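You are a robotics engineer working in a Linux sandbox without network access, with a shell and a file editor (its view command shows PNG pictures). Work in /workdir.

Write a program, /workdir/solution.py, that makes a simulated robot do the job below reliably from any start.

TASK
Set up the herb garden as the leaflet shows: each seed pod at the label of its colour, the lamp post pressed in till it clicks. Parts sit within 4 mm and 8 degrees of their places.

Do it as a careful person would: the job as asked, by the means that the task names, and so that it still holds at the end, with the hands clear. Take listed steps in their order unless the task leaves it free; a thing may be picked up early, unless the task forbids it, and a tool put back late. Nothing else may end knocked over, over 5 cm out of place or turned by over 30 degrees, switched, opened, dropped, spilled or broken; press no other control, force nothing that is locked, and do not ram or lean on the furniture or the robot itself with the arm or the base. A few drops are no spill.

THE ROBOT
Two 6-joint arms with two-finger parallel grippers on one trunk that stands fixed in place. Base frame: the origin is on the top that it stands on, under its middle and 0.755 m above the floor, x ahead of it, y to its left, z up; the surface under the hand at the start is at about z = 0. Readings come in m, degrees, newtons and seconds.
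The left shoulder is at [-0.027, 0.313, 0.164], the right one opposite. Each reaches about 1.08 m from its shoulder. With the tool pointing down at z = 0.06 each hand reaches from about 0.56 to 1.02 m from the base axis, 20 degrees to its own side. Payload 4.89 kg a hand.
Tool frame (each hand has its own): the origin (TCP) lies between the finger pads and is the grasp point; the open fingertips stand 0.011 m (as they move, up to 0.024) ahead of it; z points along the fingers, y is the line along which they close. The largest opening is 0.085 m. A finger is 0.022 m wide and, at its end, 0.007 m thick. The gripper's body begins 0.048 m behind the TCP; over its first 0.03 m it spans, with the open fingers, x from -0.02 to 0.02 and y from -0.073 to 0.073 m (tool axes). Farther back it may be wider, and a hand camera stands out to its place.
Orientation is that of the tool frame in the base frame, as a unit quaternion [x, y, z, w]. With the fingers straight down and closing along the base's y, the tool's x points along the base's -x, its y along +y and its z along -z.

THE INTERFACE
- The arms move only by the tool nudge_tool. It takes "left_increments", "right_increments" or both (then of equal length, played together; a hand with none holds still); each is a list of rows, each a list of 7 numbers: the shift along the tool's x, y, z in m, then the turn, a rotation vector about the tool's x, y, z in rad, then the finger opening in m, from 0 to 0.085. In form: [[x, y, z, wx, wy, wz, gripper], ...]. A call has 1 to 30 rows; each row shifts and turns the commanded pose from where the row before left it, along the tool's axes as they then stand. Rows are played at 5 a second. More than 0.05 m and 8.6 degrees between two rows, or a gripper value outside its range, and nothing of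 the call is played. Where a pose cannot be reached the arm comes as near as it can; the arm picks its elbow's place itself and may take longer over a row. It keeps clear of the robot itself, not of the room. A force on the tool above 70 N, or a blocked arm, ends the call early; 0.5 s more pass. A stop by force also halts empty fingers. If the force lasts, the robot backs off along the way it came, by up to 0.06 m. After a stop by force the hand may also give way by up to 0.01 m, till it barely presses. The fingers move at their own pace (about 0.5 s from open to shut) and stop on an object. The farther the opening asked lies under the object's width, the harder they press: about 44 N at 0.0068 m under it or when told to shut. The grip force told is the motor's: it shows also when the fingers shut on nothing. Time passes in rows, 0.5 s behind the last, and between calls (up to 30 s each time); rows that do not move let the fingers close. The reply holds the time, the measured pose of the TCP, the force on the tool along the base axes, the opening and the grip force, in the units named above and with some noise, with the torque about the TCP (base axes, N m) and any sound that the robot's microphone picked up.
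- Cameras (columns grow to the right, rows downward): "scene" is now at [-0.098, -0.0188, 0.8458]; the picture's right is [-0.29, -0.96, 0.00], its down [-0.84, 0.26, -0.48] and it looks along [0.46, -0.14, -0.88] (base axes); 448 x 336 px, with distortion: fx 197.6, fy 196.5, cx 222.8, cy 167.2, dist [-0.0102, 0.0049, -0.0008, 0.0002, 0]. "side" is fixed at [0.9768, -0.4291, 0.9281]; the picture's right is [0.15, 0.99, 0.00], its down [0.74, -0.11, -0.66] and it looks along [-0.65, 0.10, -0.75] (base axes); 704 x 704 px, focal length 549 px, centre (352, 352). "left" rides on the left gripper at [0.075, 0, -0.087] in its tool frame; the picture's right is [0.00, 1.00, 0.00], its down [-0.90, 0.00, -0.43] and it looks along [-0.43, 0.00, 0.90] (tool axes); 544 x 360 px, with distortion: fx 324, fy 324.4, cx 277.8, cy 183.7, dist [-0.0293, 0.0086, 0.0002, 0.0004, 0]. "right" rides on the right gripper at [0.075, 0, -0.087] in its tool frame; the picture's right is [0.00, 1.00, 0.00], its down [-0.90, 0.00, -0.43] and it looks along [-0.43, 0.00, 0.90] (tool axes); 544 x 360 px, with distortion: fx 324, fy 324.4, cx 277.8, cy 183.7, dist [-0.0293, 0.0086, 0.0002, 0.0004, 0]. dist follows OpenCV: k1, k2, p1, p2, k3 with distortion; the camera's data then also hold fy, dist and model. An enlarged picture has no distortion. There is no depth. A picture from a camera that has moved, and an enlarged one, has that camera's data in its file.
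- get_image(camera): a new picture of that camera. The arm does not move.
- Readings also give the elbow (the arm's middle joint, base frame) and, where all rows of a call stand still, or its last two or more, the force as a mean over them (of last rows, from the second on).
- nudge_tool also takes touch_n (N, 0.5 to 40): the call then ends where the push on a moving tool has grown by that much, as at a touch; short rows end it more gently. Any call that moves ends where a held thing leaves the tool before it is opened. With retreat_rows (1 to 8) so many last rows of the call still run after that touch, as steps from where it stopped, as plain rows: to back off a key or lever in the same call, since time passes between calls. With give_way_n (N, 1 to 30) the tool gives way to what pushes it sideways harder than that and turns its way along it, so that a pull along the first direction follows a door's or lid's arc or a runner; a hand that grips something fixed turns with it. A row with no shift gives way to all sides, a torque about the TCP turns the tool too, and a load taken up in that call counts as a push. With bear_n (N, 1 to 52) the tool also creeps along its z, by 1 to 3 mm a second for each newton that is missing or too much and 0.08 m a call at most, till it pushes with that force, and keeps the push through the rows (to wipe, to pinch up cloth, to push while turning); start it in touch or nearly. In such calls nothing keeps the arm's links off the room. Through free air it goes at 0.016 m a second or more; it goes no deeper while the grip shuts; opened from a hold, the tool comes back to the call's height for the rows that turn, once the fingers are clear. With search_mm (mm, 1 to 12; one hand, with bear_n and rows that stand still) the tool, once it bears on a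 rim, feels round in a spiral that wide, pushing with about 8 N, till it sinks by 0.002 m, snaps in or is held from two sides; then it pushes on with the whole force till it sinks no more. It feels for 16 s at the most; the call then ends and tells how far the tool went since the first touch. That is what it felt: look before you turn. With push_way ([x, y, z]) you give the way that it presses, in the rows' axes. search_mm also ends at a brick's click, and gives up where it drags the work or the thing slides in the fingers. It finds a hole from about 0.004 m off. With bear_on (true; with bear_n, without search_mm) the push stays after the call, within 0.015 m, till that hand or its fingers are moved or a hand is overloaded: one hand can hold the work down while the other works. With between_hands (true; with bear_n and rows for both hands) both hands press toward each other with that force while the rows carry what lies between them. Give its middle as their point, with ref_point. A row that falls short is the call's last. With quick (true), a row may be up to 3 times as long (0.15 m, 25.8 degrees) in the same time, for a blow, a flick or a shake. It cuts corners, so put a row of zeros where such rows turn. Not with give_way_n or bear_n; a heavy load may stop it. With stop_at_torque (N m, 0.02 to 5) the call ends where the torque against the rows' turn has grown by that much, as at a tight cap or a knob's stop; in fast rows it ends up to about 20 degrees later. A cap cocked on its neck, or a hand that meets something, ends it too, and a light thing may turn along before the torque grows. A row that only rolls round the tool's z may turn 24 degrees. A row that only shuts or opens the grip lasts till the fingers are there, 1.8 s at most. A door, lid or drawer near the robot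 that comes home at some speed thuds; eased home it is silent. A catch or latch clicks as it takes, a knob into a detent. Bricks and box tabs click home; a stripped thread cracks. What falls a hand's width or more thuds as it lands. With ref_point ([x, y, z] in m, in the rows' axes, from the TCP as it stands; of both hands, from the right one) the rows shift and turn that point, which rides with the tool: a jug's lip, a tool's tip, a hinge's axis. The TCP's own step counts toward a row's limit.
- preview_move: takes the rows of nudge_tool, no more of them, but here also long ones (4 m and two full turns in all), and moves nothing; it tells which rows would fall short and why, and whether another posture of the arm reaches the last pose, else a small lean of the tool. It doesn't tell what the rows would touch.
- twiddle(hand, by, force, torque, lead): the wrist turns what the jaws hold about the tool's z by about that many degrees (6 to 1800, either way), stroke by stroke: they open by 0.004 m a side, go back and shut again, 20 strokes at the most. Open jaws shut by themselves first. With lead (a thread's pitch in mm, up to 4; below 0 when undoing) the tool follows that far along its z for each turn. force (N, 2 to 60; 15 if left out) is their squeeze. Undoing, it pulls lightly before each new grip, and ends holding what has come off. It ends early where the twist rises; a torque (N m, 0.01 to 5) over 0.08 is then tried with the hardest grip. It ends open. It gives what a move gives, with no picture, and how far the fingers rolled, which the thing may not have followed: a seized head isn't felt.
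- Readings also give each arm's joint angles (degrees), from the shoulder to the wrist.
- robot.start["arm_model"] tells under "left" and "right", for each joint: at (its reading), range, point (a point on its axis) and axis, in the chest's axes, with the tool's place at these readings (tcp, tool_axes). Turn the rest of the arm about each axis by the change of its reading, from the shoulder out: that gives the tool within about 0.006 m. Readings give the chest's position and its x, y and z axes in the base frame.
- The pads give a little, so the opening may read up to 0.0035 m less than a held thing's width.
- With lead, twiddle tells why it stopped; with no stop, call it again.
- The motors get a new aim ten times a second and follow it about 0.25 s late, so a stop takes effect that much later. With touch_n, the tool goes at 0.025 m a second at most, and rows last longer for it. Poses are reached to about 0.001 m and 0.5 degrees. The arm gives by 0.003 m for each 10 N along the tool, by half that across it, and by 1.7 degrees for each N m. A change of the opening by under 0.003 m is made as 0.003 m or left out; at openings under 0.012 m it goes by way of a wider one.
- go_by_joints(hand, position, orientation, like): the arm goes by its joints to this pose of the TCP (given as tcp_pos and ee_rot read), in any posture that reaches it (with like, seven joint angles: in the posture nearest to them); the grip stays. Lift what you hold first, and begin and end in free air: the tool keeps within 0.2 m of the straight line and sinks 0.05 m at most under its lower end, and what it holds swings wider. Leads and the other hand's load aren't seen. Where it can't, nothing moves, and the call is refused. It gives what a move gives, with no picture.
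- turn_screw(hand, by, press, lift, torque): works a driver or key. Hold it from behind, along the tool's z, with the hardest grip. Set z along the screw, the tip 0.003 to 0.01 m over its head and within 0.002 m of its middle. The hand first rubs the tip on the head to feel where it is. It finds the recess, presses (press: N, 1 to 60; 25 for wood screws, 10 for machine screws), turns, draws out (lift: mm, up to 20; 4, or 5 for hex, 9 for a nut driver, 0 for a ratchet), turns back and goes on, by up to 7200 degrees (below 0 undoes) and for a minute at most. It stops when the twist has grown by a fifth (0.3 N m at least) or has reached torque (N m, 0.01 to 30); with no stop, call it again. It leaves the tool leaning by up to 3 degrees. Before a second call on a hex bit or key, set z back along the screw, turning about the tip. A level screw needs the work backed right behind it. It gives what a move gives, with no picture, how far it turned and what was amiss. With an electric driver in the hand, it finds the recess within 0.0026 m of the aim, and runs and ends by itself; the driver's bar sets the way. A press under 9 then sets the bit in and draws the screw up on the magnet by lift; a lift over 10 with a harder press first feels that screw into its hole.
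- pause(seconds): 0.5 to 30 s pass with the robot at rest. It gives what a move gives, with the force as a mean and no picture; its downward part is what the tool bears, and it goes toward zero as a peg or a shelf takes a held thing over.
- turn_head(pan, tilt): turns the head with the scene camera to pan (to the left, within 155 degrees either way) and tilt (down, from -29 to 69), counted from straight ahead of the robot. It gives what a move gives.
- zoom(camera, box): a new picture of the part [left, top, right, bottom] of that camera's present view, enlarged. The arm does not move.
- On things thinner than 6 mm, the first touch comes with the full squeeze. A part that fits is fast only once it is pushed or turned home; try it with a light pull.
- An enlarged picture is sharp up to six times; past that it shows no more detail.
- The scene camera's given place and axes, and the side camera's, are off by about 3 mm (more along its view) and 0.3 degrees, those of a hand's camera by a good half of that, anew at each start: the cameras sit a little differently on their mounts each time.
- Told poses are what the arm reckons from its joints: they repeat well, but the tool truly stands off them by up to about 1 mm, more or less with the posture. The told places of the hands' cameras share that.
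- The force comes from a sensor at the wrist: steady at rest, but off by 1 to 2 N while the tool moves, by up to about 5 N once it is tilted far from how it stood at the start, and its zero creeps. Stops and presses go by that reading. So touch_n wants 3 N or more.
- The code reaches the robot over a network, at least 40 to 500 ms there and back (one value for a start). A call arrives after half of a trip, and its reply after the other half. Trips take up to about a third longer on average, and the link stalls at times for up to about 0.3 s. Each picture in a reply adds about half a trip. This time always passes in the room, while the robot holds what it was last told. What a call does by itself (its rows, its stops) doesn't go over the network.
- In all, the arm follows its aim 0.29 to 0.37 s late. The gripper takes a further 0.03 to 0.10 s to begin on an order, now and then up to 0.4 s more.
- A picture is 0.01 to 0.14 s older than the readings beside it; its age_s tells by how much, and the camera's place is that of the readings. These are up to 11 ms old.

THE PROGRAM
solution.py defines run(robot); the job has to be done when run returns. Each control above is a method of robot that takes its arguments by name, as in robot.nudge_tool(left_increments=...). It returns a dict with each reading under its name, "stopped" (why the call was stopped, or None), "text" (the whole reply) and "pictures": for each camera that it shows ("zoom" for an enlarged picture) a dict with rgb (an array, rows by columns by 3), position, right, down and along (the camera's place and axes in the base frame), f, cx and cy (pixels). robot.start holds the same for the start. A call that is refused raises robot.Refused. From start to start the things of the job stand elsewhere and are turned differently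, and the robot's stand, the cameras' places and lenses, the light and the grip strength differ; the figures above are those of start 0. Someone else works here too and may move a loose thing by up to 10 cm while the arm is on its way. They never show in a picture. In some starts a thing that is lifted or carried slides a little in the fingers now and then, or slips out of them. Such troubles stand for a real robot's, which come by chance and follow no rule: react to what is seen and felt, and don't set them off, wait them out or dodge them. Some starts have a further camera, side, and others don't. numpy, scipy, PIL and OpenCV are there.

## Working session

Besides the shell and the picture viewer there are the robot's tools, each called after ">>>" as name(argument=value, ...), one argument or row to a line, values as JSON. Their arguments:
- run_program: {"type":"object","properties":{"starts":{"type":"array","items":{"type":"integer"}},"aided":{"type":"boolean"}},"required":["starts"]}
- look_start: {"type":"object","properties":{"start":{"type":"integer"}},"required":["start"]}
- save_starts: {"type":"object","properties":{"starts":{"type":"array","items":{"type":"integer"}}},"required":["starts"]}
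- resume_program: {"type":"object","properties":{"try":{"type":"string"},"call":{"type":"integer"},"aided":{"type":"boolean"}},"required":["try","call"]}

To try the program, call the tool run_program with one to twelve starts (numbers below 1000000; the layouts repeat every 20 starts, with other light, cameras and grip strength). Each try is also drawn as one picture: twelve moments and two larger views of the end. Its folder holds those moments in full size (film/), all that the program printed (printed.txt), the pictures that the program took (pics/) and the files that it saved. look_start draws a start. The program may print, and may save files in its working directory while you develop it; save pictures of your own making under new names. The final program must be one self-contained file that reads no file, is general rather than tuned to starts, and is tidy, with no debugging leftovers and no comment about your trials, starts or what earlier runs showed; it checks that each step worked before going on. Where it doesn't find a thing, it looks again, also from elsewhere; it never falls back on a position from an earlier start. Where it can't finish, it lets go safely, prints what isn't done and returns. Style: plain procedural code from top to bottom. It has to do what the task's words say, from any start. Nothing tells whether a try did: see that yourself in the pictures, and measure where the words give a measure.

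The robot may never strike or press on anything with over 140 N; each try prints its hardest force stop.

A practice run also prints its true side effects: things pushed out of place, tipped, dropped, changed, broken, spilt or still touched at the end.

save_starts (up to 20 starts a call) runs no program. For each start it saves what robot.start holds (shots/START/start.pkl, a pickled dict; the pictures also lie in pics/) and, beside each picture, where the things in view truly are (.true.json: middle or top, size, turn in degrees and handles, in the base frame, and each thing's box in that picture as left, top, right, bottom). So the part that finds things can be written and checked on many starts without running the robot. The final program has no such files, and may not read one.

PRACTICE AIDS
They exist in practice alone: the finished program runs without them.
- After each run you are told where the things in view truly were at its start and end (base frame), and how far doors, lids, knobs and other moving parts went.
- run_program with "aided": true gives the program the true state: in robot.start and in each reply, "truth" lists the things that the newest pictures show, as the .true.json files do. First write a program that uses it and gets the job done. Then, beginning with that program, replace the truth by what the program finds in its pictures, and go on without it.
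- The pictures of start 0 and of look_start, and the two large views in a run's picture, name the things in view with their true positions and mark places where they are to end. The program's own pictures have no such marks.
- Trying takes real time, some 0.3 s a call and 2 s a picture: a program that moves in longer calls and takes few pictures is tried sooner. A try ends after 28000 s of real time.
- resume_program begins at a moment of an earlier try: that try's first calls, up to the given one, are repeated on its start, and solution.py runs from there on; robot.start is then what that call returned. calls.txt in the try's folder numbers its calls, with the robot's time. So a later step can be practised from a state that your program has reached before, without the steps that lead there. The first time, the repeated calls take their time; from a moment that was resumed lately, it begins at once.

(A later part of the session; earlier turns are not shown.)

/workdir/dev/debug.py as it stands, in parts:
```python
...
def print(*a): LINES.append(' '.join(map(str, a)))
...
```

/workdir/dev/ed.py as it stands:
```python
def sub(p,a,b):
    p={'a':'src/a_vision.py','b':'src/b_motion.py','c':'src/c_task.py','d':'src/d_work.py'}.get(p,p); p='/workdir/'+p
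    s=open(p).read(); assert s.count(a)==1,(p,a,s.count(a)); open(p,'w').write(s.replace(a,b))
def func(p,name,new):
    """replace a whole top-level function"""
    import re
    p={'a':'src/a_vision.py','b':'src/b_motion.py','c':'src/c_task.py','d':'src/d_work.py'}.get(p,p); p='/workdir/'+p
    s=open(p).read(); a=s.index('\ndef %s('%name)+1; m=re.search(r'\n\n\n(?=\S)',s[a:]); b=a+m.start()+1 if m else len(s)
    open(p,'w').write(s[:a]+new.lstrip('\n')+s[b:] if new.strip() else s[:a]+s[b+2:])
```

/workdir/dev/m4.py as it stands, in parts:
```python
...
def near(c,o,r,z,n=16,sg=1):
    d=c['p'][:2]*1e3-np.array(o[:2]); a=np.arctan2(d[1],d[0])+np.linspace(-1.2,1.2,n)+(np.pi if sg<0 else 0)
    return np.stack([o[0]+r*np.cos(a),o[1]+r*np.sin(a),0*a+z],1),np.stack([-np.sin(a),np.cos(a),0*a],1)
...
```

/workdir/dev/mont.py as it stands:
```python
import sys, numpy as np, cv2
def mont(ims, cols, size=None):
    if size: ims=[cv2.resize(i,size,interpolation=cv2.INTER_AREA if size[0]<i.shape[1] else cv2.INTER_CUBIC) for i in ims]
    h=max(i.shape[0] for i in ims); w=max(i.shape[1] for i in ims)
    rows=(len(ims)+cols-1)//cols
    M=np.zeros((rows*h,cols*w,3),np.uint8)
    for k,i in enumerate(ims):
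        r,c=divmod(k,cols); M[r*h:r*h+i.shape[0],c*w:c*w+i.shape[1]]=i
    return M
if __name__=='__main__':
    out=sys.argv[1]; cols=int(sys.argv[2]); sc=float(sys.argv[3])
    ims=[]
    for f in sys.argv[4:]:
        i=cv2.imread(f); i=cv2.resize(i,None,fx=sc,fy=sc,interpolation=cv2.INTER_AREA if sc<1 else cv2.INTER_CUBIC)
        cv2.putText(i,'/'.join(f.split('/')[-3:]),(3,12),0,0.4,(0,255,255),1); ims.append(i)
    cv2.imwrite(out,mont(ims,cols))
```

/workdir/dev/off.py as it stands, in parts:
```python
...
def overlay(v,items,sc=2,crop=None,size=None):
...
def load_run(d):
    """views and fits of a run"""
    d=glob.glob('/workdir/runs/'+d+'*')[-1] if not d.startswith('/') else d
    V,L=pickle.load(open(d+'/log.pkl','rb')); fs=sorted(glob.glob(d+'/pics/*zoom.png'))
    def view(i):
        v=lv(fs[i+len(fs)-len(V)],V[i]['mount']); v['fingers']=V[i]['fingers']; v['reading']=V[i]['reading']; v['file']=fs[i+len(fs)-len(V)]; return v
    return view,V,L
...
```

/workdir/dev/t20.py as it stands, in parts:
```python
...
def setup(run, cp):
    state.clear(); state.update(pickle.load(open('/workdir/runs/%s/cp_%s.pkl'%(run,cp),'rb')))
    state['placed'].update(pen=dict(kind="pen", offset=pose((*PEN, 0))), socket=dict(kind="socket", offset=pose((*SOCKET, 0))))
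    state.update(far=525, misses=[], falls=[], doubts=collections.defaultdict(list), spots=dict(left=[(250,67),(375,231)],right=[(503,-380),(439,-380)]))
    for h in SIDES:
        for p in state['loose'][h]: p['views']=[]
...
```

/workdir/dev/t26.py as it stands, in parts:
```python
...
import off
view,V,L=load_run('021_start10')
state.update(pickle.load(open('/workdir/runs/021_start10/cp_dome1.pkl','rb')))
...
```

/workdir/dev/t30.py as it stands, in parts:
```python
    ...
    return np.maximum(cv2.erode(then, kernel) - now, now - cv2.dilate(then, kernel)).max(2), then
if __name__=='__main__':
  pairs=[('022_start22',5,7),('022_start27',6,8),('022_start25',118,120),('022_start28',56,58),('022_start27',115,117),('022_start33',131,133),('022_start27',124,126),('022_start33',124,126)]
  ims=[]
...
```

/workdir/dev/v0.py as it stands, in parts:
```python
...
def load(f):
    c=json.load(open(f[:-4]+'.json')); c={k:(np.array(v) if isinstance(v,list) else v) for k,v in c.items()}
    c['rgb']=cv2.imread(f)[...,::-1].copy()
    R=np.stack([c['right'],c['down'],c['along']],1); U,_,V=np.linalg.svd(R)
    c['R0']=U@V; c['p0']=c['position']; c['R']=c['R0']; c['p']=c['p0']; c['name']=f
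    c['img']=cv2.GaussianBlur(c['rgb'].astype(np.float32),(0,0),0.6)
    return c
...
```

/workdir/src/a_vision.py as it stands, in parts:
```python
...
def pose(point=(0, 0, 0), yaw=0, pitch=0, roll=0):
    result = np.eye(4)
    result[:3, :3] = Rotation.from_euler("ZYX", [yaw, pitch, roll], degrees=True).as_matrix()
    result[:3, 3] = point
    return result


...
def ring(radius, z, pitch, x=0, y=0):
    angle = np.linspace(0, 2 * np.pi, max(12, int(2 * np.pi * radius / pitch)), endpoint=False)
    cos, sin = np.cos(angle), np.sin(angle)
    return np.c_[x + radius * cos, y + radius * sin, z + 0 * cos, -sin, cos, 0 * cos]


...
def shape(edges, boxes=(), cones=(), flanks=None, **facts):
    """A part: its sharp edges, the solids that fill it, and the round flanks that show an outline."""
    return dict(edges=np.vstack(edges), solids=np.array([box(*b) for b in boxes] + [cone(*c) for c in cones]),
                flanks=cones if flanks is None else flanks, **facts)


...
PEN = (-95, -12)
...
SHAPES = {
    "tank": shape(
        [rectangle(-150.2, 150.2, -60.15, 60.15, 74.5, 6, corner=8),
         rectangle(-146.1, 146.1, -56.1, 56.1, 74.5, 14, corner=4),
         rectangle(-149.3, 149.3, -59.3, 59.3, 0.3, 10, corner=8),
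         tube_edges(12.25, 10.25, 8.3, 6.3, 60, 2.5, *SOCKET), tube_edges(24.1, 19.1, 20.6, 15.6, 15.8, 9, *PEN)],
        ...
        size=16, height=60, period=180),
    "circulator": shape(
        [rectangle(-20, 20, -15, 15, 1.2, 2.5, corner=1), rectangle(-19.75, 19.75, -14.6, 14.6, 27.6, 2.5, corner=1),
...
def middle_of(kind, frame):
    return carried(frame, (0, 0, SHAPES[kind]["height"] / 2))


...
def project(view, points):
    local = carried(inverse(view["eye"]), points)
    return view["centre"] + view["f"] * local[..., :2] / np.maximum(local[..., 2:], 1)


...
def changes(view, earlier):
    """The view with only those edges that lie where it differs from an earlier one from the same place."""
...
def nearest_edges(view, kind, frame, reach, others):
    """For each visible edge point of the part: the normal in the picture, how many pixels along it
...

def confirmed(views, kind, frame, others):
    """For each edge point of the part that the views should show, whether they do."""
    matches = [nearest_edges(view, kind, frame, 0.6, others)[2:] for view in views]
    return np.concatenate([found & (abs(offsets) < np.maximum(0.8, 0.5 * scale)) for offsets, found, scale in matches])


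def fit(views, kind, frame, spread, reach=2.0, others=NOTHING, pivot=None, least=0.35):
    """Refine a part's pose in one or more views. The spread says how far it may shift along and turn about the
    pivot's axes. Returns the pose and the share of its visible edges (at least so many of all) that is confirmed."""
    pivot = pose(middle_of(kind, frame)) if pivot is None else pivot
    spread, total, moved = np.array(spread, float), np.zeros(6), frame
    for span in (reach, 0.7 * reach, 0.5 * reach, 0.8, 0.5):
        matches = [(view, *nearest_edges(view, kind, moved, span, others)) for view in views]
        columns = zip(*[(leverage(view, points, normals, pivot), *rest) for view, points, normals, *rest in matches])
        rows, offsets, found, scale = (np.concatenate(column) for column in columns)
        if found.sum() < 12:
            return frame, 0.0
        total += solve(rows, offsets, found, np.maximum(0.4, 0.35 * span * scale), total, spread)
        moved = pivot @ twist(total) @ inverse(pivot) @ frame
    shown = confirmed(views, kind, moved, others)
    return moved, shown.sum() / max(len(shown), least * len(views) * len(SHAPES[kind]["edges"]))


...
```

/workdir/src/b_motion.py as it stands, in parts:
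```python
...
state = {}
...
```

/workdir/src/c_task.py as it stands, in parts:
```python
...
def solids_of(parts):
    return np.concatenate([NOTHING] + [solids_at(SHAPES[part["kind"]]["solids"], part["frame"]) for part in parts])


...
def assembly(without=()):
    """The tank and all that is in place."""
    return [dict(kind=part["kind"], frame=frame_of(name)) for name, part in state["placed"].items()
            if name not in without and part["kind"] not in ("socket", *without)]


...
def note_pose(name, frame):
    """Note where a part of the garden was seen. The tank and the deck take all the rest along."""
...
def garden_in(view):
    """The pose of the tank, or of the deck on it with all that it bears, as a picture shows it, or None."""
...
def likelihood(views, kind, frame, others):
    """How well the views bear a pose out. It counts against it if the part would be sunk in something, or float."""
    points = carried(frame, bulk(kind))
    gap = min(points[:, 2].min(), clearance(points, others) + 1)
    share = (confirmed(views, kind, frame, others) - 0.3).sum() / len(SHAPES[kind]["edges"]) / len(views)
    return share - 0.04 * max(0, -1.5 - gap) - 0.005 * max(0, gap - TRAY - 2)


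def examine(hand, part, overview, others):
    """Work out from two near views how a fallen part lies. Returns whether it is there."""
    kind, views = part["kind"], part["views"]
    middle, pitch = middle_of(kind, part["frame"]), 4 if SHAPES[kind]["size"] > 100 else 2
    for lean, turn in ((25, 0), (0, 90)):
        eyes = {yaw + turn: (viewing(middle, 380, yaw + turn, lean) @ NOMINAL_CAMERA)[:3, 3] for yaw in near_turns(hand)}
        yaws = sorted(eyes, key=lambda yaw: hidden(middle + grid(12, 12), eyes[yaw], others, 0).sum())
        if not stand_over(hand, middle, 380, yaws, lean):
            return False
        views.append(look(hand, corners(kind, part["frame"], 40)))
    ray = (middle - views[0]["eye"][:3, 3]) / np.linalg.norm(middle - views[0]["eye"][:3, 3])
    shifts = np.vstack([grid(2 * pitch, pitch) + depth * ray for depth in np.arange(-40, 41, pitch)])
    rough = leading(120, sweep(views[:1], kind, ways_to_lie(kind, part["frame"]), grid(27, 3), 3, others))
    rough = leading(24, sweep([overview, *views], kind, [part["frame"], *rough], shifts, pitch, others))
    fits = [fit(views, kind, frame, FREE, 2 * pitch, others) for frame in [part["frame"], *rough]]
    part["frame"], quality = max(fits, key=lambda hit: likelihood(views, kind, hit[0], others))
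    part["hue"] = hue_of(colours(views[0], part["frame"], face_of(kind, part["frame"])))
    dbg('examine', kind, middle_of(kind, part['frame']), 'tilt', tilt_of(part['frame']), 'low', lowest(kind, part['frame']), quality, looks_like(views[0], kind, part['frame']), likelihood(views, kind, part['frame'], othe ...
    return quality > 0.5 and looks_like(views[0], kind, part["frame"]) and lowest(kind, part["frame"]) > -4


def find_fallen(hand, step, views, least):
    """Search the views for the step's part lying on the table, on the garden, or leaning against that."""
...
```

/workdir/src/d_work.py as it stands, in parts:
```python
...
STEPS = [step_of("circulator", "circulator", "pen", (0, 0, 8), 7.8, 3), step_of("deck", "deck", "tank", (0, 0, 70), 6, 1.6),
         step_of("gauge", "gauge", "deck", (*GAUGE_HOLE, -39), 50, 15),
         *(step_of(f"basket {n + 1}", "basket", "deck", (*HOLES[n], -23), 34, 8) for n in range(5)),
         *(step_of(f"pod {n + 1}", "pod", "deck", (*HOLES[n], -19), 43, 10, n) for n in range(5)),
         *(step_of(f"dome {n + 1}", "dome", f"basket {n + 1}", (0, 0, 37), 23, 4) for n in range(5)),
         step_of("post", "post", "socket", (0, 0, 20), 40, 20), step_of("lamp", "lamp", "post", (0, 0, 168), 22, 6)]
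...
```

```bash
cd /workdir/dev; cat > t31.py <<'E'
from off import *
import off,os,re
PREV=dict(zip([s['name'].replace(' ','') for s in STEPS][1:],[s['name'].replace(' ','') for s in STEPS]))
def setup(r,name):
    view,V,L=load_run(r); state.clear()
    if name in PREV: state.update(pickle.load(open('/workdir/runs/%s/cp_%s.pkl'%(r,PREV[name]),'rb')))
    else:
        e=[e for e in L if e['kind']=='tank' and e['view']<5 and e['q']>.7][-1]
        state.update(placed={"tank": dict(kind="tank", offset=pose()), "pen": dict(kind="pen", offset=pose((*PEN, 0)))},loose=dict(left=[],right=[]),base=dict(left=np.array([60,420.]),right=np.array([60,-420.])))
        note_pose('tank',e['result'])
    state['doubts']=collections.defaultdict(list); state['loose']=dict(left=[],right=[])
    step=[s for s in STEPS if s['name'].replace(' ','')==name][0]
    return view,V,L,step
seq=[]
off.stand_over=lambda *a,**k: True
off.look=lambda *a,**k: seq.pop(0)
off.near_turns=lambda *a,**k:[0]
CASES=[('022_start22','circulator',5,7,8),('022_start24','circulator',5,7,10),('022_start25','circulator',5,7,31),('022_start27','circulator',6,8,15),
 ('022_start25','deck',70,72,73),('022_start27','deck',34,36,37),('022_start28','deck',14,16,17),('022_start28','gauge',22,24,26),('022_start33','gauge',20,22,23),
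 ('022_start25','basket2',101,104,105),('022_start27','basket3',63,65,66),('022_start27','basket4',71,73,74),('022_start28','basket4',56,58,59),('022_start33','basket4',61,63,64),
 ('022_start27','pod5',102,104,105),('022_start27','dome2',115,117,164),('022_start33','post',131,133,134),('021_start10','dome2',70,73,74)]
if __name__=='__main__':
  ims=[]
  for n in map(int,sys.argv[1:]):
    r,name,a,b,c=CASES[n]
    view,V,L,step=setup(r,name); hand=step['hand']; t=time.time(); print(n,r,name)
    A,B=view(a),view(b); M=changes(B,A); near=[view(c),view(c+1)]; got=[]
    ex=off.examine
    def examine1(hand,part,ov,others):
        if got: return False
        got.append(dict(part)); seq[:]=near; t1=time.time(); ok=ex(hand,part,ov,others); got.append(part); got.append(others); print('   examine took %.1f'%(time.time()-t1),ok); return ok
    off.examine=examine1
    p=find_fallen(hand,step,[M],0.3); off.examine=ex; print('   total %.1f'%(time.time()-t))
    k=step['kind']
    if got:
        ims.append(overlay(B,[(k,got[0]['frame'],'%d %s'%(n,name))],sc=3,crop=90,size=300))
        for v in near:
            try: ims.append(overlay(v,[(k,got[1]['frame'],'',got[2])],sc=2,crop=60,size=300))
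            except Exception as e: ims.append(np.zeros((300,300,3),np.uint8))
  ims=[cv2.copyMakeBorder(i,0,300-i.shape[0],0,300-i.shape[1],0) for i in ims]
  cv2.imwrite('/workdir/tmp/a%s.png'%sys.argv[1],mont(ims,6))
E
python3 t31.py 0 1 2 3 4 5 6 7 8 16 > ../tmp/o1.txt 2>&1 & python3 t31.py 9 10 11 12 13 14 15 17 > ../tmp/o2.txt 2>&1; wait; cat ../tmp/o1.txt ../tmp/o2.txt
```

```text
0 022_start22 circulator
  . fallen (293,-36,23)85/0.65 (299,-25,23)88/0.60 (304,-23,65)85/0.48 (289,-20,65)91/0.45 (316,-7,100)156/0.38 (269,23,21)151/0.35 (316,-46,20)134/0.34 (293,-42,65)91/0.33
  . examine circulator [295.76 -31.06  33.4 ] tilt 86.49 low 10.44 0.48 True 0.14
   examine took 4.3 False
   total 17.8
1 022_start24 circulator
  . fallen (360,-25,20)151/0.75 (359,-9,62)147/0.60 (364,6,100)150/0.60 (242,61,19)139/0.59 (221,-16,21)156/0.57 (235,2,63)156/0.56 (242,18,100)157/0.52 (224,-3,23)88/0.48
  . examine circulator [359.93 -24.71  20.24] tilt 149.07 low 2.42 0.1 False -0.0
   examine took 4.5 False
   total 23.5
2 022_start25 circulator
  . fallen (266,28,22)0/0.56 (283,42,100)140/0.56 (271,28,61)130/0.55 (261,19,20)141/0.53 (268,32,20)141/0.49 (275,37,62)128/0.45 (728,74,20)139/0.43 (283,37,102)87/0.42
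  . examine circulator [265.77  28.02  22.39] tilt 0.0 low 3.39 0.0 False 0.0
   examine took 3.4 False
   total 15.2
3 022_start27 circulator
  . fallen (222,-28,21)149/0.75 (443,-29,21)144/0.63 (304,-70,23)97/0.63 (230,-13,23)96/0.63 (437,-16,63)152/0.62 (428,2,100)146/0.61 (312,-66,23)82/0.50 (311,-51,64)95/0.50
  . examine circulator [220.07 -15.75  14.23] tilt 88.46 low -1.7 0.78 True 0.29
   examine took 4.7 True
   total 19.5
4 022_start25 deck
  . fallen (350,187,40)19/0.82
  . examine deck [349.67 187.22  40.03] tilt 19.17 low 5.32 0.88 True 0.51
   examine took 1.3 True
   total 14.6
5 022_start27 deck
  . fallen (227,168,48)14/0.84
  . examine deck [227.88 168.36  47.12] tilt 13.95 low 1.08 0.82 True 0.45
   examine took 1.3 True
   total 16.3
6 022_start28 deck
  . fallen (343,202,46)10/0.88
  . examine deck [342.82 201.93  46.37] tilt 9.48 low 17.61 0.75 True 0.37
   examine took 1.2 True
   total 15.5
7 022_start28 gauge
  . fallen
   total 2.6
8 022_start33 gauge
  . fallen (405,13,11)76/0.53
  . examine gauge [404.84  15.79  17.62] tilt 68.12 low -0.04 0.7 True 0.44
   examine took 1.3 True
   total 4.9
16 022_start33 post
  . fallen (501,-5,11)88/0.30
  . examine post [503.95  -5.9   14.35] tilt 85.75 low -0.91 0.19 False 0.0
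   examine took 0.9 False
   total 10.1
9 022_start25 basket2
  . fallen (311,-382,27)0/0.71 (246,-382,27)0/0.67 (375,-382,27)0/0.64 (297,6,21)69/0.61 (452,-196,21)78/0.58 (355,-53,105)0/0.47 (448,-188,63)79/0.44 (319,-357,68)0/0.42
  . examine basket [ 310.87 -381.88   26.73] tilt 0.01 low 3.23 0.0 False 0.0
   examine took 0.5 False
   total 18.8
10 022_start27 basket3
  . fallen (375,-236,26)0/0.62 (383,-240,26)176/0.41
  . examine basket [ 374.74 -235.79   26.12] tilt 0.0 low 2.62 0.0 False 0.0
   examine took 1.5 False
   total 5.0
11 022_start27 basket4
  . fallen (387,-273,20)75/0.71 (372,-257,21)81/0.36
  . examine basket [ 387.23 -271.34   17.39] tilt 75.63 low -0.74 0.77 True 0.44
   examine took 2.0 True
   total 4.9
12 022_start28 basket4
  . fallen (254,-359,21)74/0.52 (236,-351,21)74/0.50
  . examine basket [ 237.25 -351.31   24.9 ] tilt 75.72 low 6.76 0.72 True 0.35
   examine took 1.9 True
   total 4.5
13 022_start33 basket4
  . fallen (389,-293,20)75/0.62 (394,-308,63)75/0.33 (385,-311,68)177/0.31 (380,-289,26)170/0.30
  . examine basket [ 390.14 -291.86   17.2 ] tilt 75.79 low -0.97 0.72 True 0.39
   examine took 2.0 True
   total 6.7
14 022_start27 pod5
  . fallen (345,-386,16)85/0.75 (334,-366,14)95/0.47 (339,-350,15)100/0.45
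  . examine pod [ 345.2  -385.79   18.21] tilt 85.22 low 6.31 0.91 True 0.61
   examine took 1.9 True
   total 5.5
15 022_start27 dome2
  . fallen (370,-297,21)174/0.60 (369,-302,21)0/0.46 (370,-313,24)85/0.46
  . examine dome [ 366.47 -308.68   23.33] tilt 155.01 low 3.19 0.54 True 0.27
   examine took 1.7 True
   total 4.9
17 021_start10 dome2
  . fallen (187,-223,66)79/0.91 (247,-549,21)0/0.63 (375,-554,22)176/0.61 (312,-550,21)0/0.60 (308,-555,22)173/0.57 (464,-470,21)177/0.56 (461,-470,21)0/0.53 (218,-262,66)91/0.52
  . examine dome [ 208.88 -247.13   93.04] tilt 78.57 low 68.7 0.0 False -0.01
   examine took 0.4 False
   total 12.0
```

```bash
cd /workdir/tmp; python3 -c "
import cv2,numpy as np
a=cv2.imread('a0.png');b=cv2.imread('a9.png');cv2.imwrite('a.png',np.vstack([a,b]))"
```

```text
(no output)
```

View /workdir/tmp/a.png

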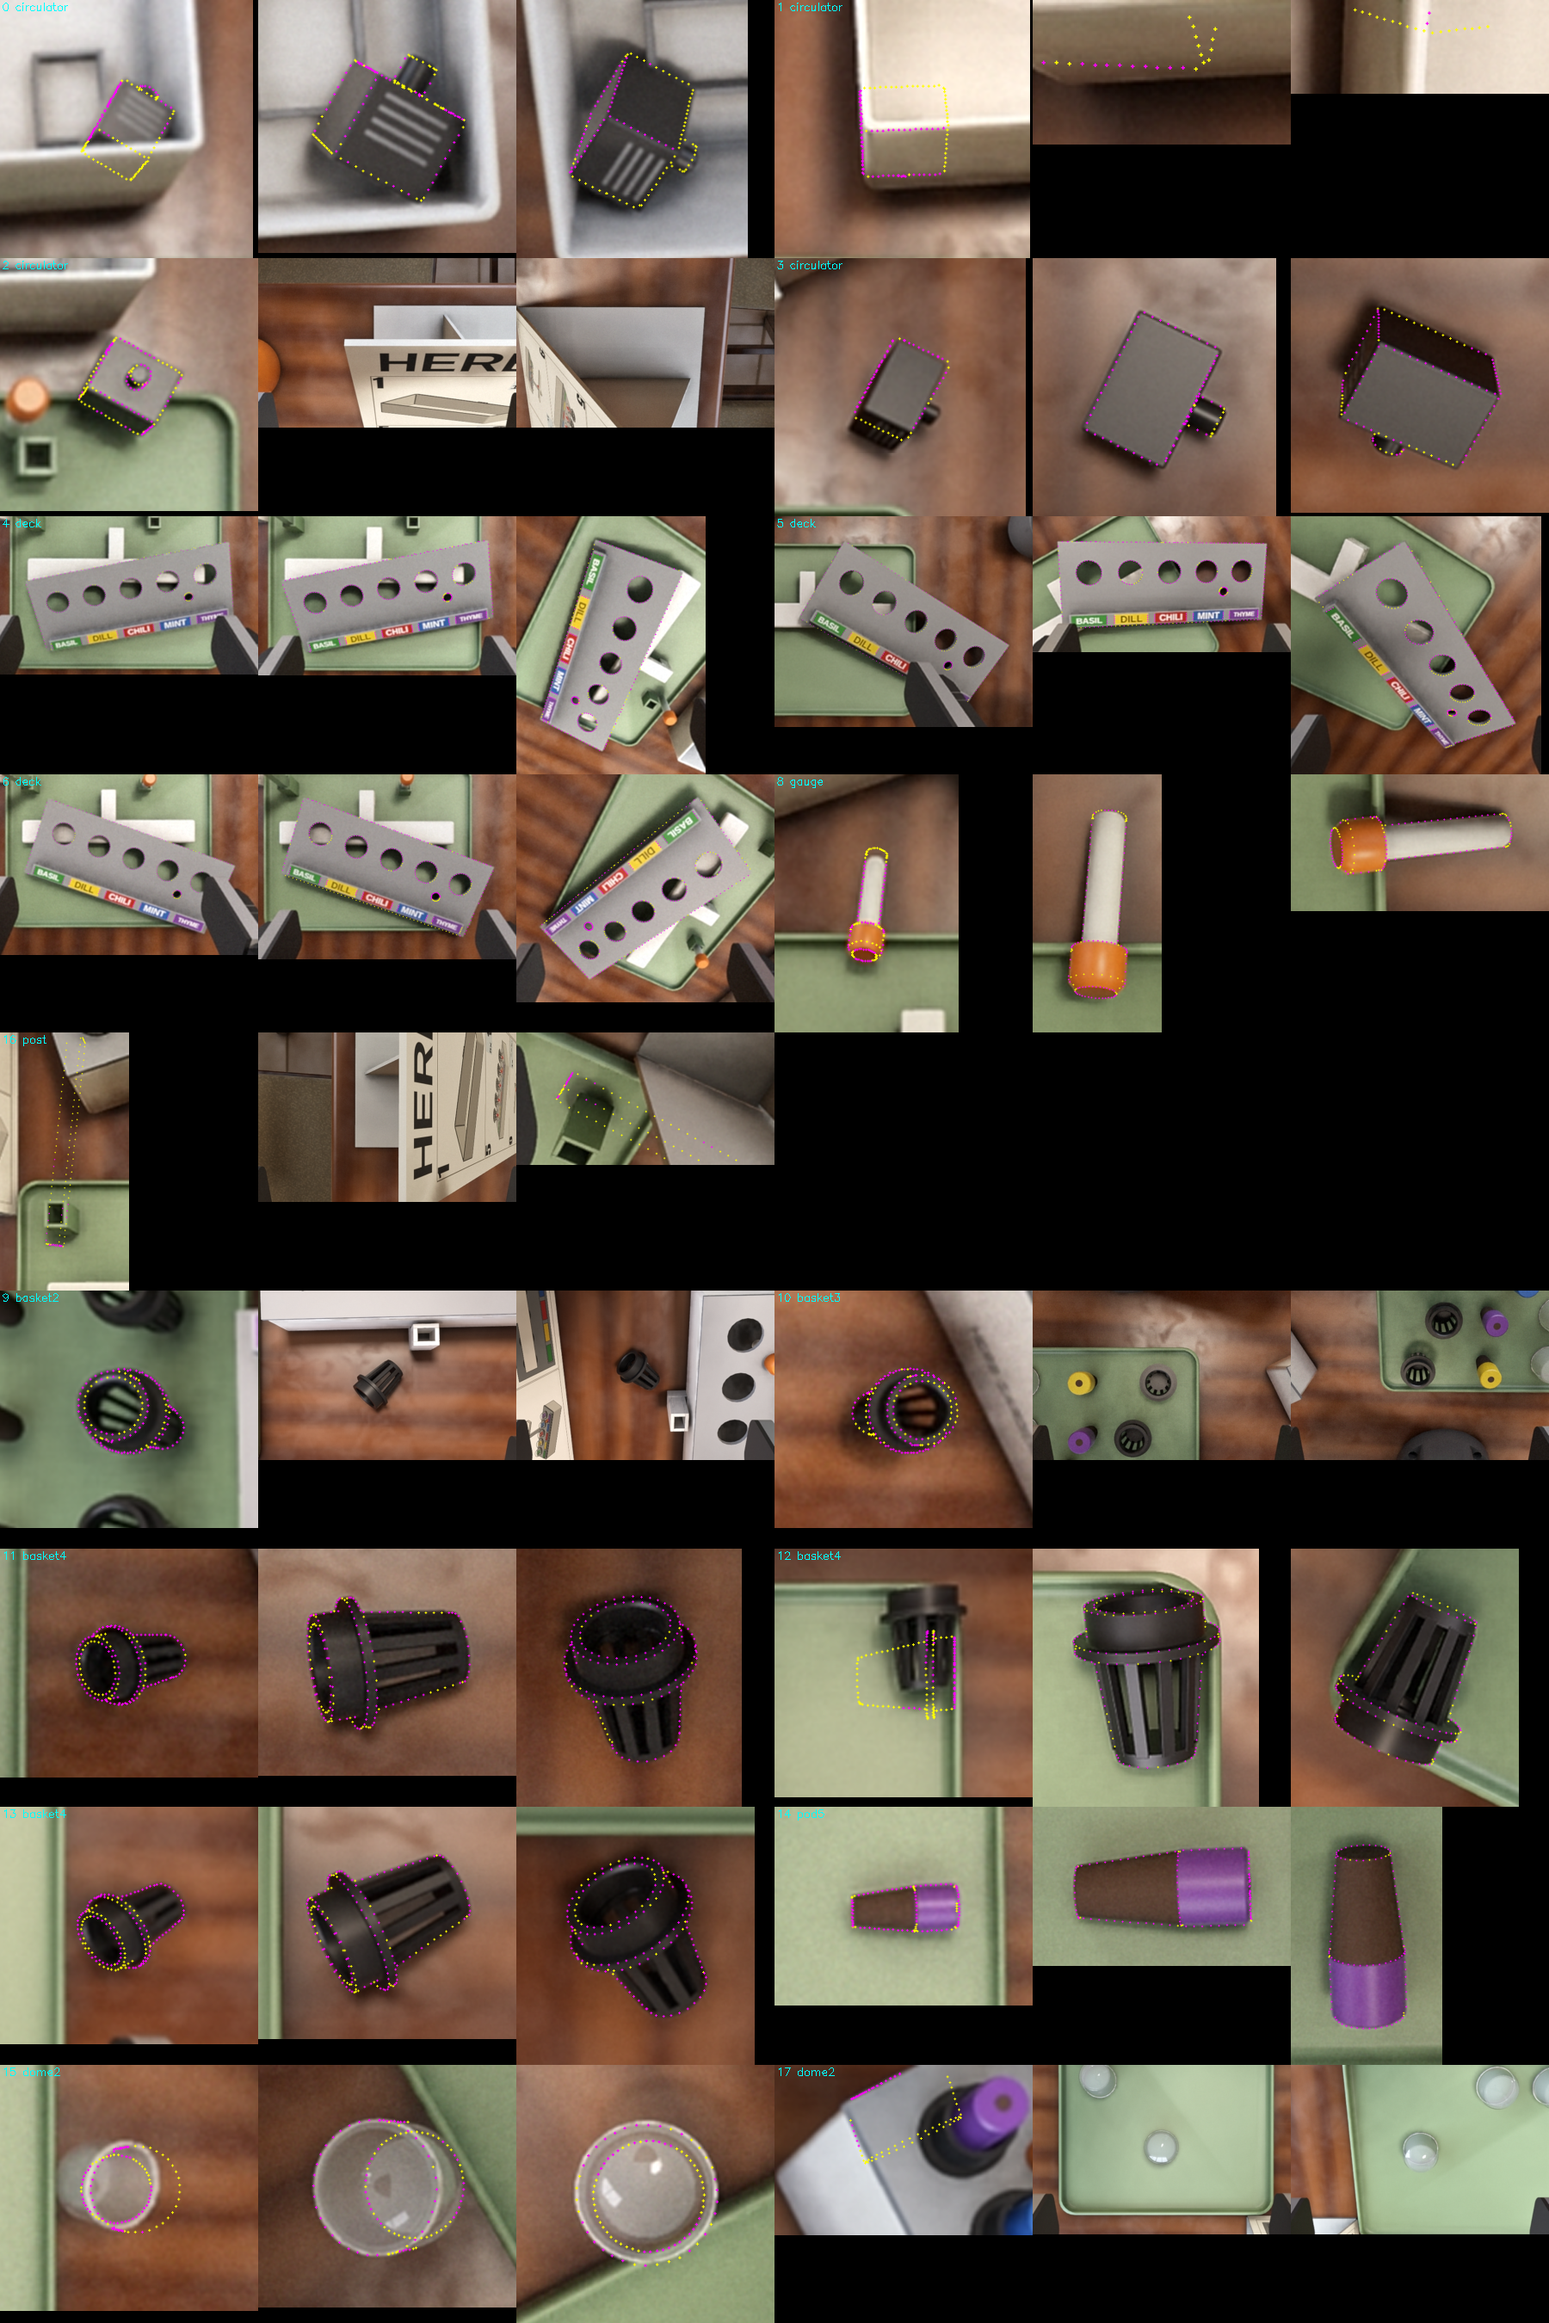

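```bash
cd /workdir/dev; cat > t32.py <<'E'
from t31 import *
C=[('022_start22','circulator',[11,15,17,23,29,44,49,60,65,71,80]),('022_start24','circulator',[10,17,22,28,33,37,43,47,53,58]),('022_start25','circulator',[31,45,55,59,64]),('022_start27','circulator',[20,28]),
   ('022_start27','dome5',[146,150,154,158,169,174,178,183,187]),('022_start33','post',[134,139,145,154,157,162,169,176,180,184,188,195]),('022_start28','basket5',[66,71,79,85]),('021_start10','dome2',[74,79])]
ims=[]
for n in map(int,sys.argv[1:]):
  r,name,cs=C[n]; view,V,L,step=setup(r,name); k=step['kind']
  if r=='022_start24':
    f=garden_in(view(13)); print(f is not None)
    for i in range(7,20):
        f=garden_in(view(i))
        if f is not None: note_pose('tank',f); break
  for c in cs:
    e=[e for e in L if e['view']==c and e['kind']==k]
    if not e: continue
    part=dict(kind=k,frame=e[0]['guess'],views=[]); near=[view(c),view(c+1)]; seq[:]=near; others=solids_of(assembly())
    blank=dict(near[0],tensor=near[0]['tensor']*0,responses={})
    off.dbg=lambda *a: print(r,c,*[np.round(x,2) if not isinstance(x,str) else x for x in a[1:]])
    ok=examine(step['hand'],part,blank,others)
    try: im=overlay(near[0],[(k,part['frame'],'%s %d %s'%(r[-2:],c,ok),others)],sc=2,crop=60,size=170)
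    except Exception: continue
    ims.append(cv2.copyMakeBorder(im,0,170-im.shape[0],0,170-im.shape[1],0))
cv2.imwrite('/workdir/tmp/a%s.png'%sys.argv[1],mont(ims,10))
E
python3 t32.py 0 1 2 3 > ../tmp/o1.txt 2>&1 & python3 t32.py 4 5 6 7 > ../tmp/o2.txt 2>&1; wait; cat ../tmp/o1.txt ../tmp/o2.txt | cut -c5-| tr -s ' '; cd ../tmp;  python3 -c "
import cv2,numpy as np
a=cv2.imread('a0.png');b=cv2.imread('a4.png');cv2.imwrite('a.png',np.vstack([a,b]))"
```

```text
eback (most recent call last):
return bound(*args, **kwds)
y._core._exceptions._UFuncOutputCastingError: Cannot cast ufunc 'multiply' output from dtype('float64') to dtype('bool') with casting rule 'same_kind'

ng handling of the above exception, another exception occurred:

eback (most recent call last):
le "/workdir/dev/t32.py", line 18, in <module>
ok=examine(step['hand'],part,blank,others)
le "<string>", line 988, in examine
le "/workdir/dev/t32.py", line 17, in <lambda>
off.dbg=lambda *a: print(r,c,*[np.round(x,2) if not isinstance(x,str) else x for x in a[1:]])
 ~~~~~~~~^^^^^
return _wrapfunc(a, 'round', decimals=decimals, out=out)
return _wrapit(obj, method, *args, **kwds)
result = getattr(arr, method)(*args, **kwds)
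y._core._exceptions._UFuncOutputCastingError: Cannot cast ufunc 'multiply' output from dtype('float64') to dtype('bool') with casting rule 'same_kind'
eback (most recent call last):
le "/workdir/dev/t32.py", line 1, in <module>
from t31 import *
le "/workdir/dev/t31.py", line 1, in <module>
from off import *
le "/workdir/dev/off.py", line 37, in <module>
if os.path.exists('/workdir/tmp/a.png'): os.remove('/workdir/tmp/a.png')
 ~~~~~~~~~^^^^^^^^^^^^^^^^^^^^^^
NotFoundError: [Errno 2] No such file or directory: '/workdir/tmp/a.png'[ WARN:0@0.042] global loadsave.cpp:275 findDecoder imread_('a4.png'): can't open/read file: check file path/integrity
Traceback (most recent call last):
  File "<string>", line 3, in <module>
    a=cv2.imread('a0.png');b=cv2.imread('a4.png');cv2.imwrite('a.png',np.vstack([a,b]))
                                                                      ~~~~~~~~~^^^^^^^
ValueError: all the input arrays must have same number of dimensions, but the array at index 0 has 3 dimension(s) and the array at index 1 has 2 dimension(s)
```

View /workdir/tmp/a.png

```text
The path /workdir/tmp/a.png does not exist. Please provide a valid path.
```

```bash
cd /workdir/dev; sed -i 's/np.round(x,2) if not isinstance(x,str) else x/np.round(x,2) if isinstance(x,(float,np.ndarray)) else x/' t32.py
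python3 t32.py 0 1 2 3 > ../tmp/o1.txt 2>&1 & python3 t32.py 4 5 6 7 > ../tmp/o2.txt 2>&1; wait; cat ../tmp/o1.txt ../tmp/o2.txt | cut -c10-| tr -s ' ' | sed 's/\.[0-9]* / /; s/\.[0-9]* / /;s/\.[0-9]*\]/]/; s/circulator/c/'; cd ../tmp;  python3 -c "
import cv2,numpy as np
a=cv2.imread('a0.png');b=cv2.imread('a4.png');cv2.imwrite('a.png',np.vstack([a,b]))"
```

```text
22 11 c [331 63 45] tilt 111.59 low 21.1 0.58 True 0.04
22 15 c [ 271 -165 57] tilt 88.67 low 41.81 0.36 True 0.03
22 17 c [309 9 59] tilt 89.82 low 34.14 0.42 True 0.09
22 23 c [343 15 80] tilt 132.98 low 59.02 0.6 True 0.19
22 29 c [351 15 79] tilt 129.84 low 58.47 0.63 True 0.21
22 44 c [299 14 56] tilt 134.14 low 36.26 0.59 True 0.17
22 49 c [247 186 20] tilt 157.92 low 1.67 0.5 True 0.13
22 60 c [344 180 30] tilt 89.57 low 6.79 0.47 True 0.13
22 65 c [320 13 66] tilt 147.85 low 48.27 0.53 True 0.14
22 71 c [527 52 23] tilt 179.25 low 4.56 0.42 False 0.06
22 80 c [297 12 58] tilt 88.3 low 33.45 0.46 False 0.11
24 80

24 80 [232 -74] 3 0.9
24 10 c [248 75 23] tilt 86.69 low 6.99 0.73 True 0.3
24 17 c [257 154 18] tilt 156.66 low 0.69 0.34 False 0.03
24 22 c [-82 -29 23] tilt 84.51 low 3.84 0.41 False 0.05
24 28 c [270 62 21.5 ] tilt 87.11 low 5.15 0.74 True 0.27
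24 33 c [270 62 22] tilt 87.35 low 6.29 0.65 True 0.21
24 37 c [303 180 26] tilt 89.08 low 1.58 0.46 True 0.12
24 43 c [271 62 21] tilt 87.96 low 5.57 0.71 True 0.25
24 47 c [271 62 22] tilt 88.19 low 6.08 0.71 True 0.25
24 53 c [271 62 21] tilt 89.75 low 5.72 0.71 True 0.26
24 58 c [270 62 21] tilt 87.15 low 5.58 0.69 True 0.24
25 31 c [720 45 21.4 ] tilt 98.81 low 0.02 0.46 False 0.09
25 45 c [283 179 27] tilt 89.51 low 2.84 0.39 True 0.06
25 55 c [ 379 -265 79] tilt 147.02 low 61.28 0.59 True 0.18
25 59 c [328 179 18] tilt 88.46 low 0.37 0.48 True 0.13
25 64 c [269 31 34] tilt 1.61 low 15.38 0.83 True 0.33
27 20 c [220 -16 20] tilt 0.35 low 1.39 0.78 True 0.32
27 28 c [219 -17 18] tilt 0.53 low -0.01 0.78 True 0.3
27 146 dome [ 462 -118 42] tilt 89.53 low 20.64 0.6 True 0.17
27 150 dome [ 448 -125 33] tilt 89.41 low 11.67 0.7 True 0.21
27 154 dome [ 452 -123 37] tilt 89.07 low 16.13 0.74 True 0.24
27 158 dome [ 450 -124 37] tilt 89.17 low 15.56 0.74 True 0.24
27 169 dome [ 366 -308 21] tilt 155.93 low 1.28 0.51 True 0.25
27 174 dome [ 390 -154 27] tilt 88.84 low 5.99 0.63 True 0.19
27 178 dome [ 454 -123 33] tilt 89.29 low 12.54 0.71 True 0.22
27 183 dome [ 581 -311 26] tilt 90.59 low 5.52 0.39 True 0.11
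27 187 dome [ 261 -217 28] tilt 88.83 low 7.01 0.57 True 0.15
33 134 post [724 -2 27] tilt 78.27 low 0.4 0.26 True -0.03
33 139 post [ 599 -156 46.5 ] tilt 113.13 low 1.65 0.44 True 0.05
33 145 post [646 60 49] tilt 72.56 low 13.17 0.16 False -0.12
33 154 post [392 -70 73] tilt 89.5 low 66.64 0.81 True 0.19
33 157 post [717 -7 39] tilt 78.41 low 11.22 0.25 False -0.05
33 162 post [ 290 -103 71] tilt 90.04 low 63.24 0.85 True 0.2
33 169 post [ 293 -102 72] tilt 90.26 low 63.74 0.83 True 0.18
33 176 post [ 289 -104 72] tilt 90.14 low 64.32 0.77 True 0.17
33 180 post [650 56 38] tilt 100.81 low 13.15 0.48 True 0.09
33 184 post [ 287 -104 73] tilt 89.41 low 64.2 0.69 True 0.17
33 188 post [585 -33 71] tilt 108.9 low 34.4 0.39 True 0.02
33 195 post [392 -71 75] tilt 90.61 low 67.92 0.69 True 0.19
28 66 basket [ 237 -351 24] tilt 75.9 low 6.56 0.73 True 0.36
28 71 basket [ 438 -375 23] tilt 76.02 low 5.42 0.68 True 0.35
28 79 basket [ 381 -224 18] tilt 75.94 low 0.18 0.69 True 0.32
28 85 basket [ 381 -224 17] tilt 75.89 low -0.31 0.65 True 0.29
10 74 dome [ 460 -469 21.6 ] tilt 1.44 low 3.08 0.61 True 0.34
10 79 dome [ 232 -219 44] tilt 96.0 low 24.88 0.0 True 0.03
```

View /workdir/tmp/a.png

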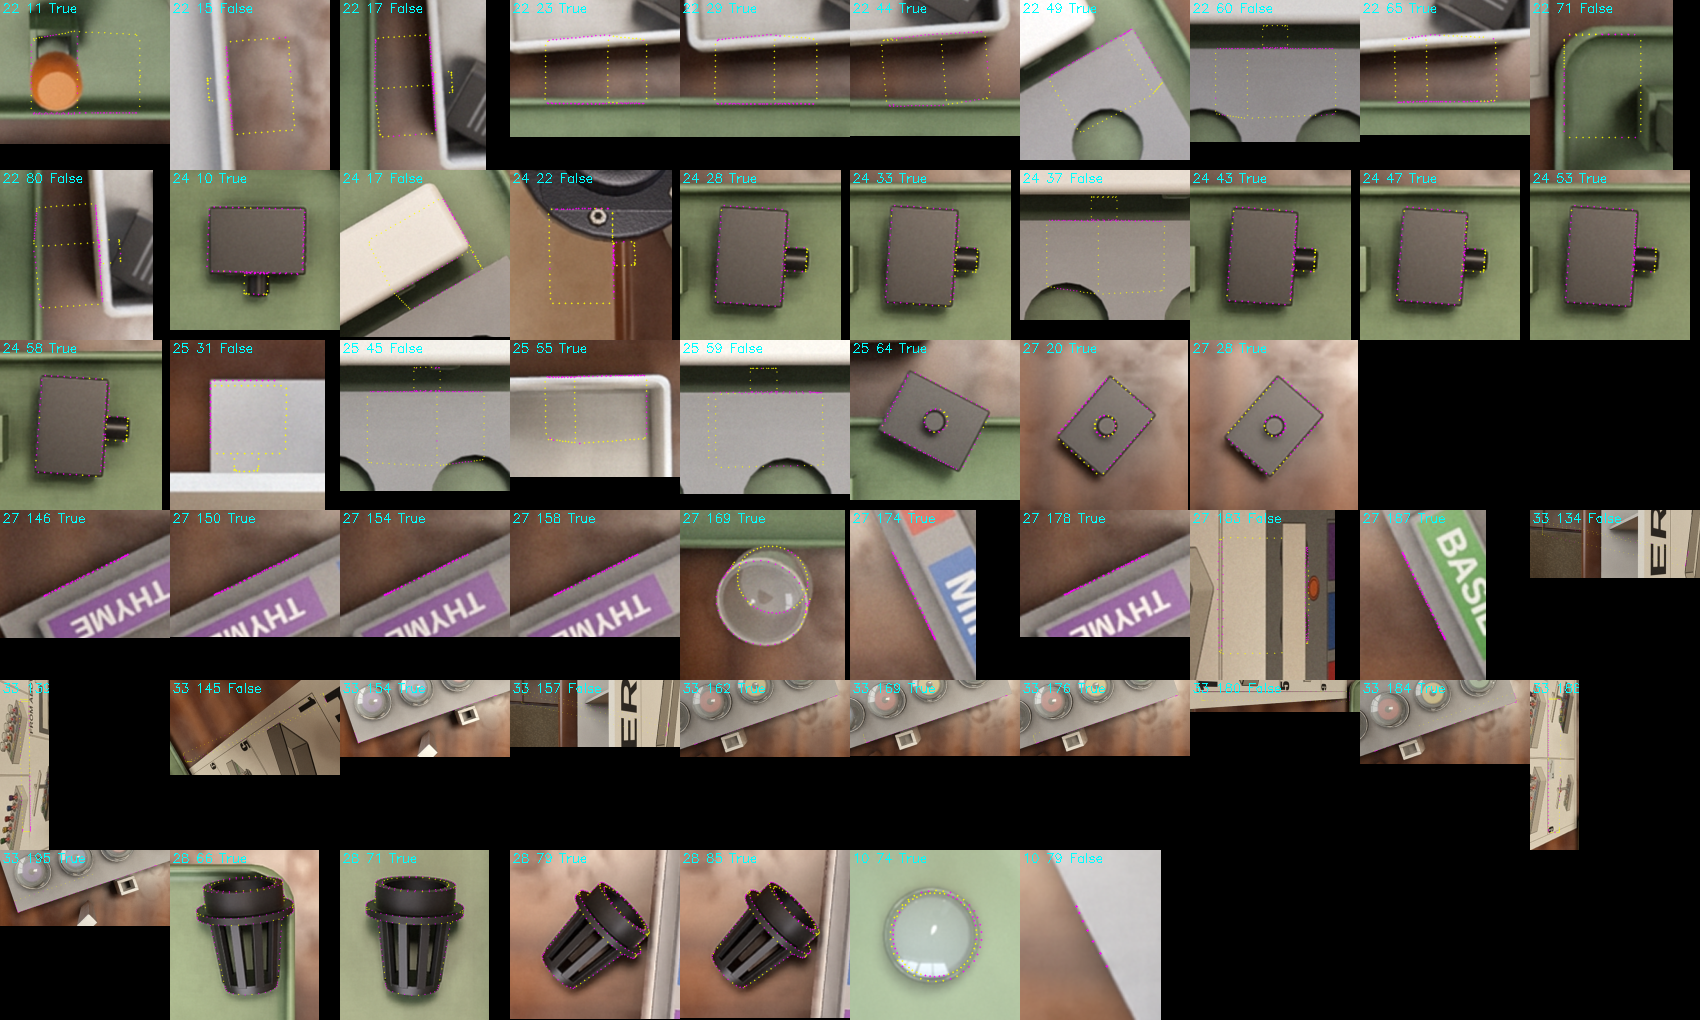

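```bash
cd /workdir/dev; cat > e43.py <<'E'
from ed import *
func('a','confirmed','''
def confirmed(view, kind, frame, others):
    """For each edge point of the part that the view should show: whether it does, and the outward normal there."""
    points, normals, offsets, found, scale = nearest_edges(view, kind, frame, 0.6, others)
    outward = np.sign(((project(view, points) - project(view, middle_of(kind, frame))) * normals).sum(1, keepdims=True))
    return found & (abs(offsets) < np.maximum(0.8, 0.5 * scale)), outward * normals


def all_round(view, kind, frame, others):
    """The share of the part's edges that is confirmed on the side where that is least."""
    shown, normals = confirmed(view, kind, frame, others)
    weights = np.maximum(normals @ ring(1, 0, 1)[:, :2].T - 0.5, 0)
    return (shown @ weights / (weights.sum(0) + 1)).min()
''')
sub('a','''    shown = confirmed(views, kind, moved, others)
''','''    shown = np.concatenate([confirmed(view, kind, moved, others)[0] for view in views])
''')
sub('c','''    share = (confirmed(views, kind, frame, others) - 0.3).sum() / len(SHAPES[kind]["edges"]) / len(views)
''','''    share = np.mean([(confirmed(view, kind, frame, others)[0] - 0.3).sum() for view in views]) / len(SHAPES[kind]["edges"])
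''')
sub('c','''likelihood(views, kind, part['frame'], others))  # dbg''','''likelihood(views, kind, part['frame'], others), 'round', *[all_round(v, kind, part['frame'], others) for v in views])  # dbg''')
E
python3 e43.py
python3 t32.py 0 1 2 3 > ../tmp/o1.txt 2>&1 & python3 t32.py 4 5 6 7 > ../tmp/o2.txt 2>&1; wait; cat ../tmp/o1.txt ../tmp/o2.txt | cut -c10-| awk '/round/{printf "%s/%s:%s,%s  ",$1,$2,$(NF-1),$NF}'; echo; python3 t31.py 0 3 4 5 6 8 > ../tmp/o1.txt 2>&1 & python3 t31.py 11 12 13 14 15 > ../tmp/o2.txt 2>&1; wait; cat ../tmp/o1.txt ../tmp/o2.txt | grep "\. examine" | awk '{printf "%s:%s,%s  ",$3,$(NF-1),$NF}'
```

```text
22/11:0.0,0.0  22/15:0.0,0.0  22/17:0.0,0.0  22/23:0.0,0.0  22/29:0.0,0.0  22/44:0.0,0.0  22/49:0.0,0.0  22/60:0.0,0.0  22/65:0.0,0.0  22/71:0.0,0.0  22/80:0.0,0.0  24/10:0.64,0.28  24/17:0.0,0.0  24/22:0.0,0.0  24/28:0.54,0.5  24/33:0.39,0.47  24/37:0.0,0.0  24/43:0.66,0.44  24/47:0.57,0.44  24/53:0.71,0.14  24/58:0.53,0.41  25/31:0.0,0.0  25/45:0.0,0.0  25/55:0.0,0.0  25/59:0.0,0.0  25/64:0.52,0.5  27/20:0.31,0.53  27/28:0.29,0.54  27/146:0.0,0.0  27/150:0.0,0.0  27/154:0.0,0.0  27/158:0.0,0.0  27/169:0.36,0.25  27/174:0.0,0.0  27/178:0.0,0.0  27/183:0.0,0.0  27/187:0.0,0.0  33/134:0.09,0.0  33/139:0.0,0.0  33/145:0.12,0.0  33/154:0.0,0.0  33/157:0.03,0.0  33/162:0.0,0.0  33/169:0.0,0.0  33/176:0.0,0.0  33/180:0.0,0.0  33/184:0.0,0.0  33/188:0.08,0.0  33/195:0.0,0.0  28/66:0.6,0.51  28/71:0.58,0.32  28/79:0.53,0.42  28/85:0.42,0.51  10/74:0.2,0.56  10/79:0.0,0.0  
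circulator:0.11,0.0  circulator:0.74,0.41  deck:0.57,0.75  deck:0.66,0.5  deck:0.31,0.59  gauge:0.31,0.44  basket:0.44,0.7  basket:0.64,0.48  basket:0.46,0.66  pod:0.77,0.67  dome:0.33,0.24  
```

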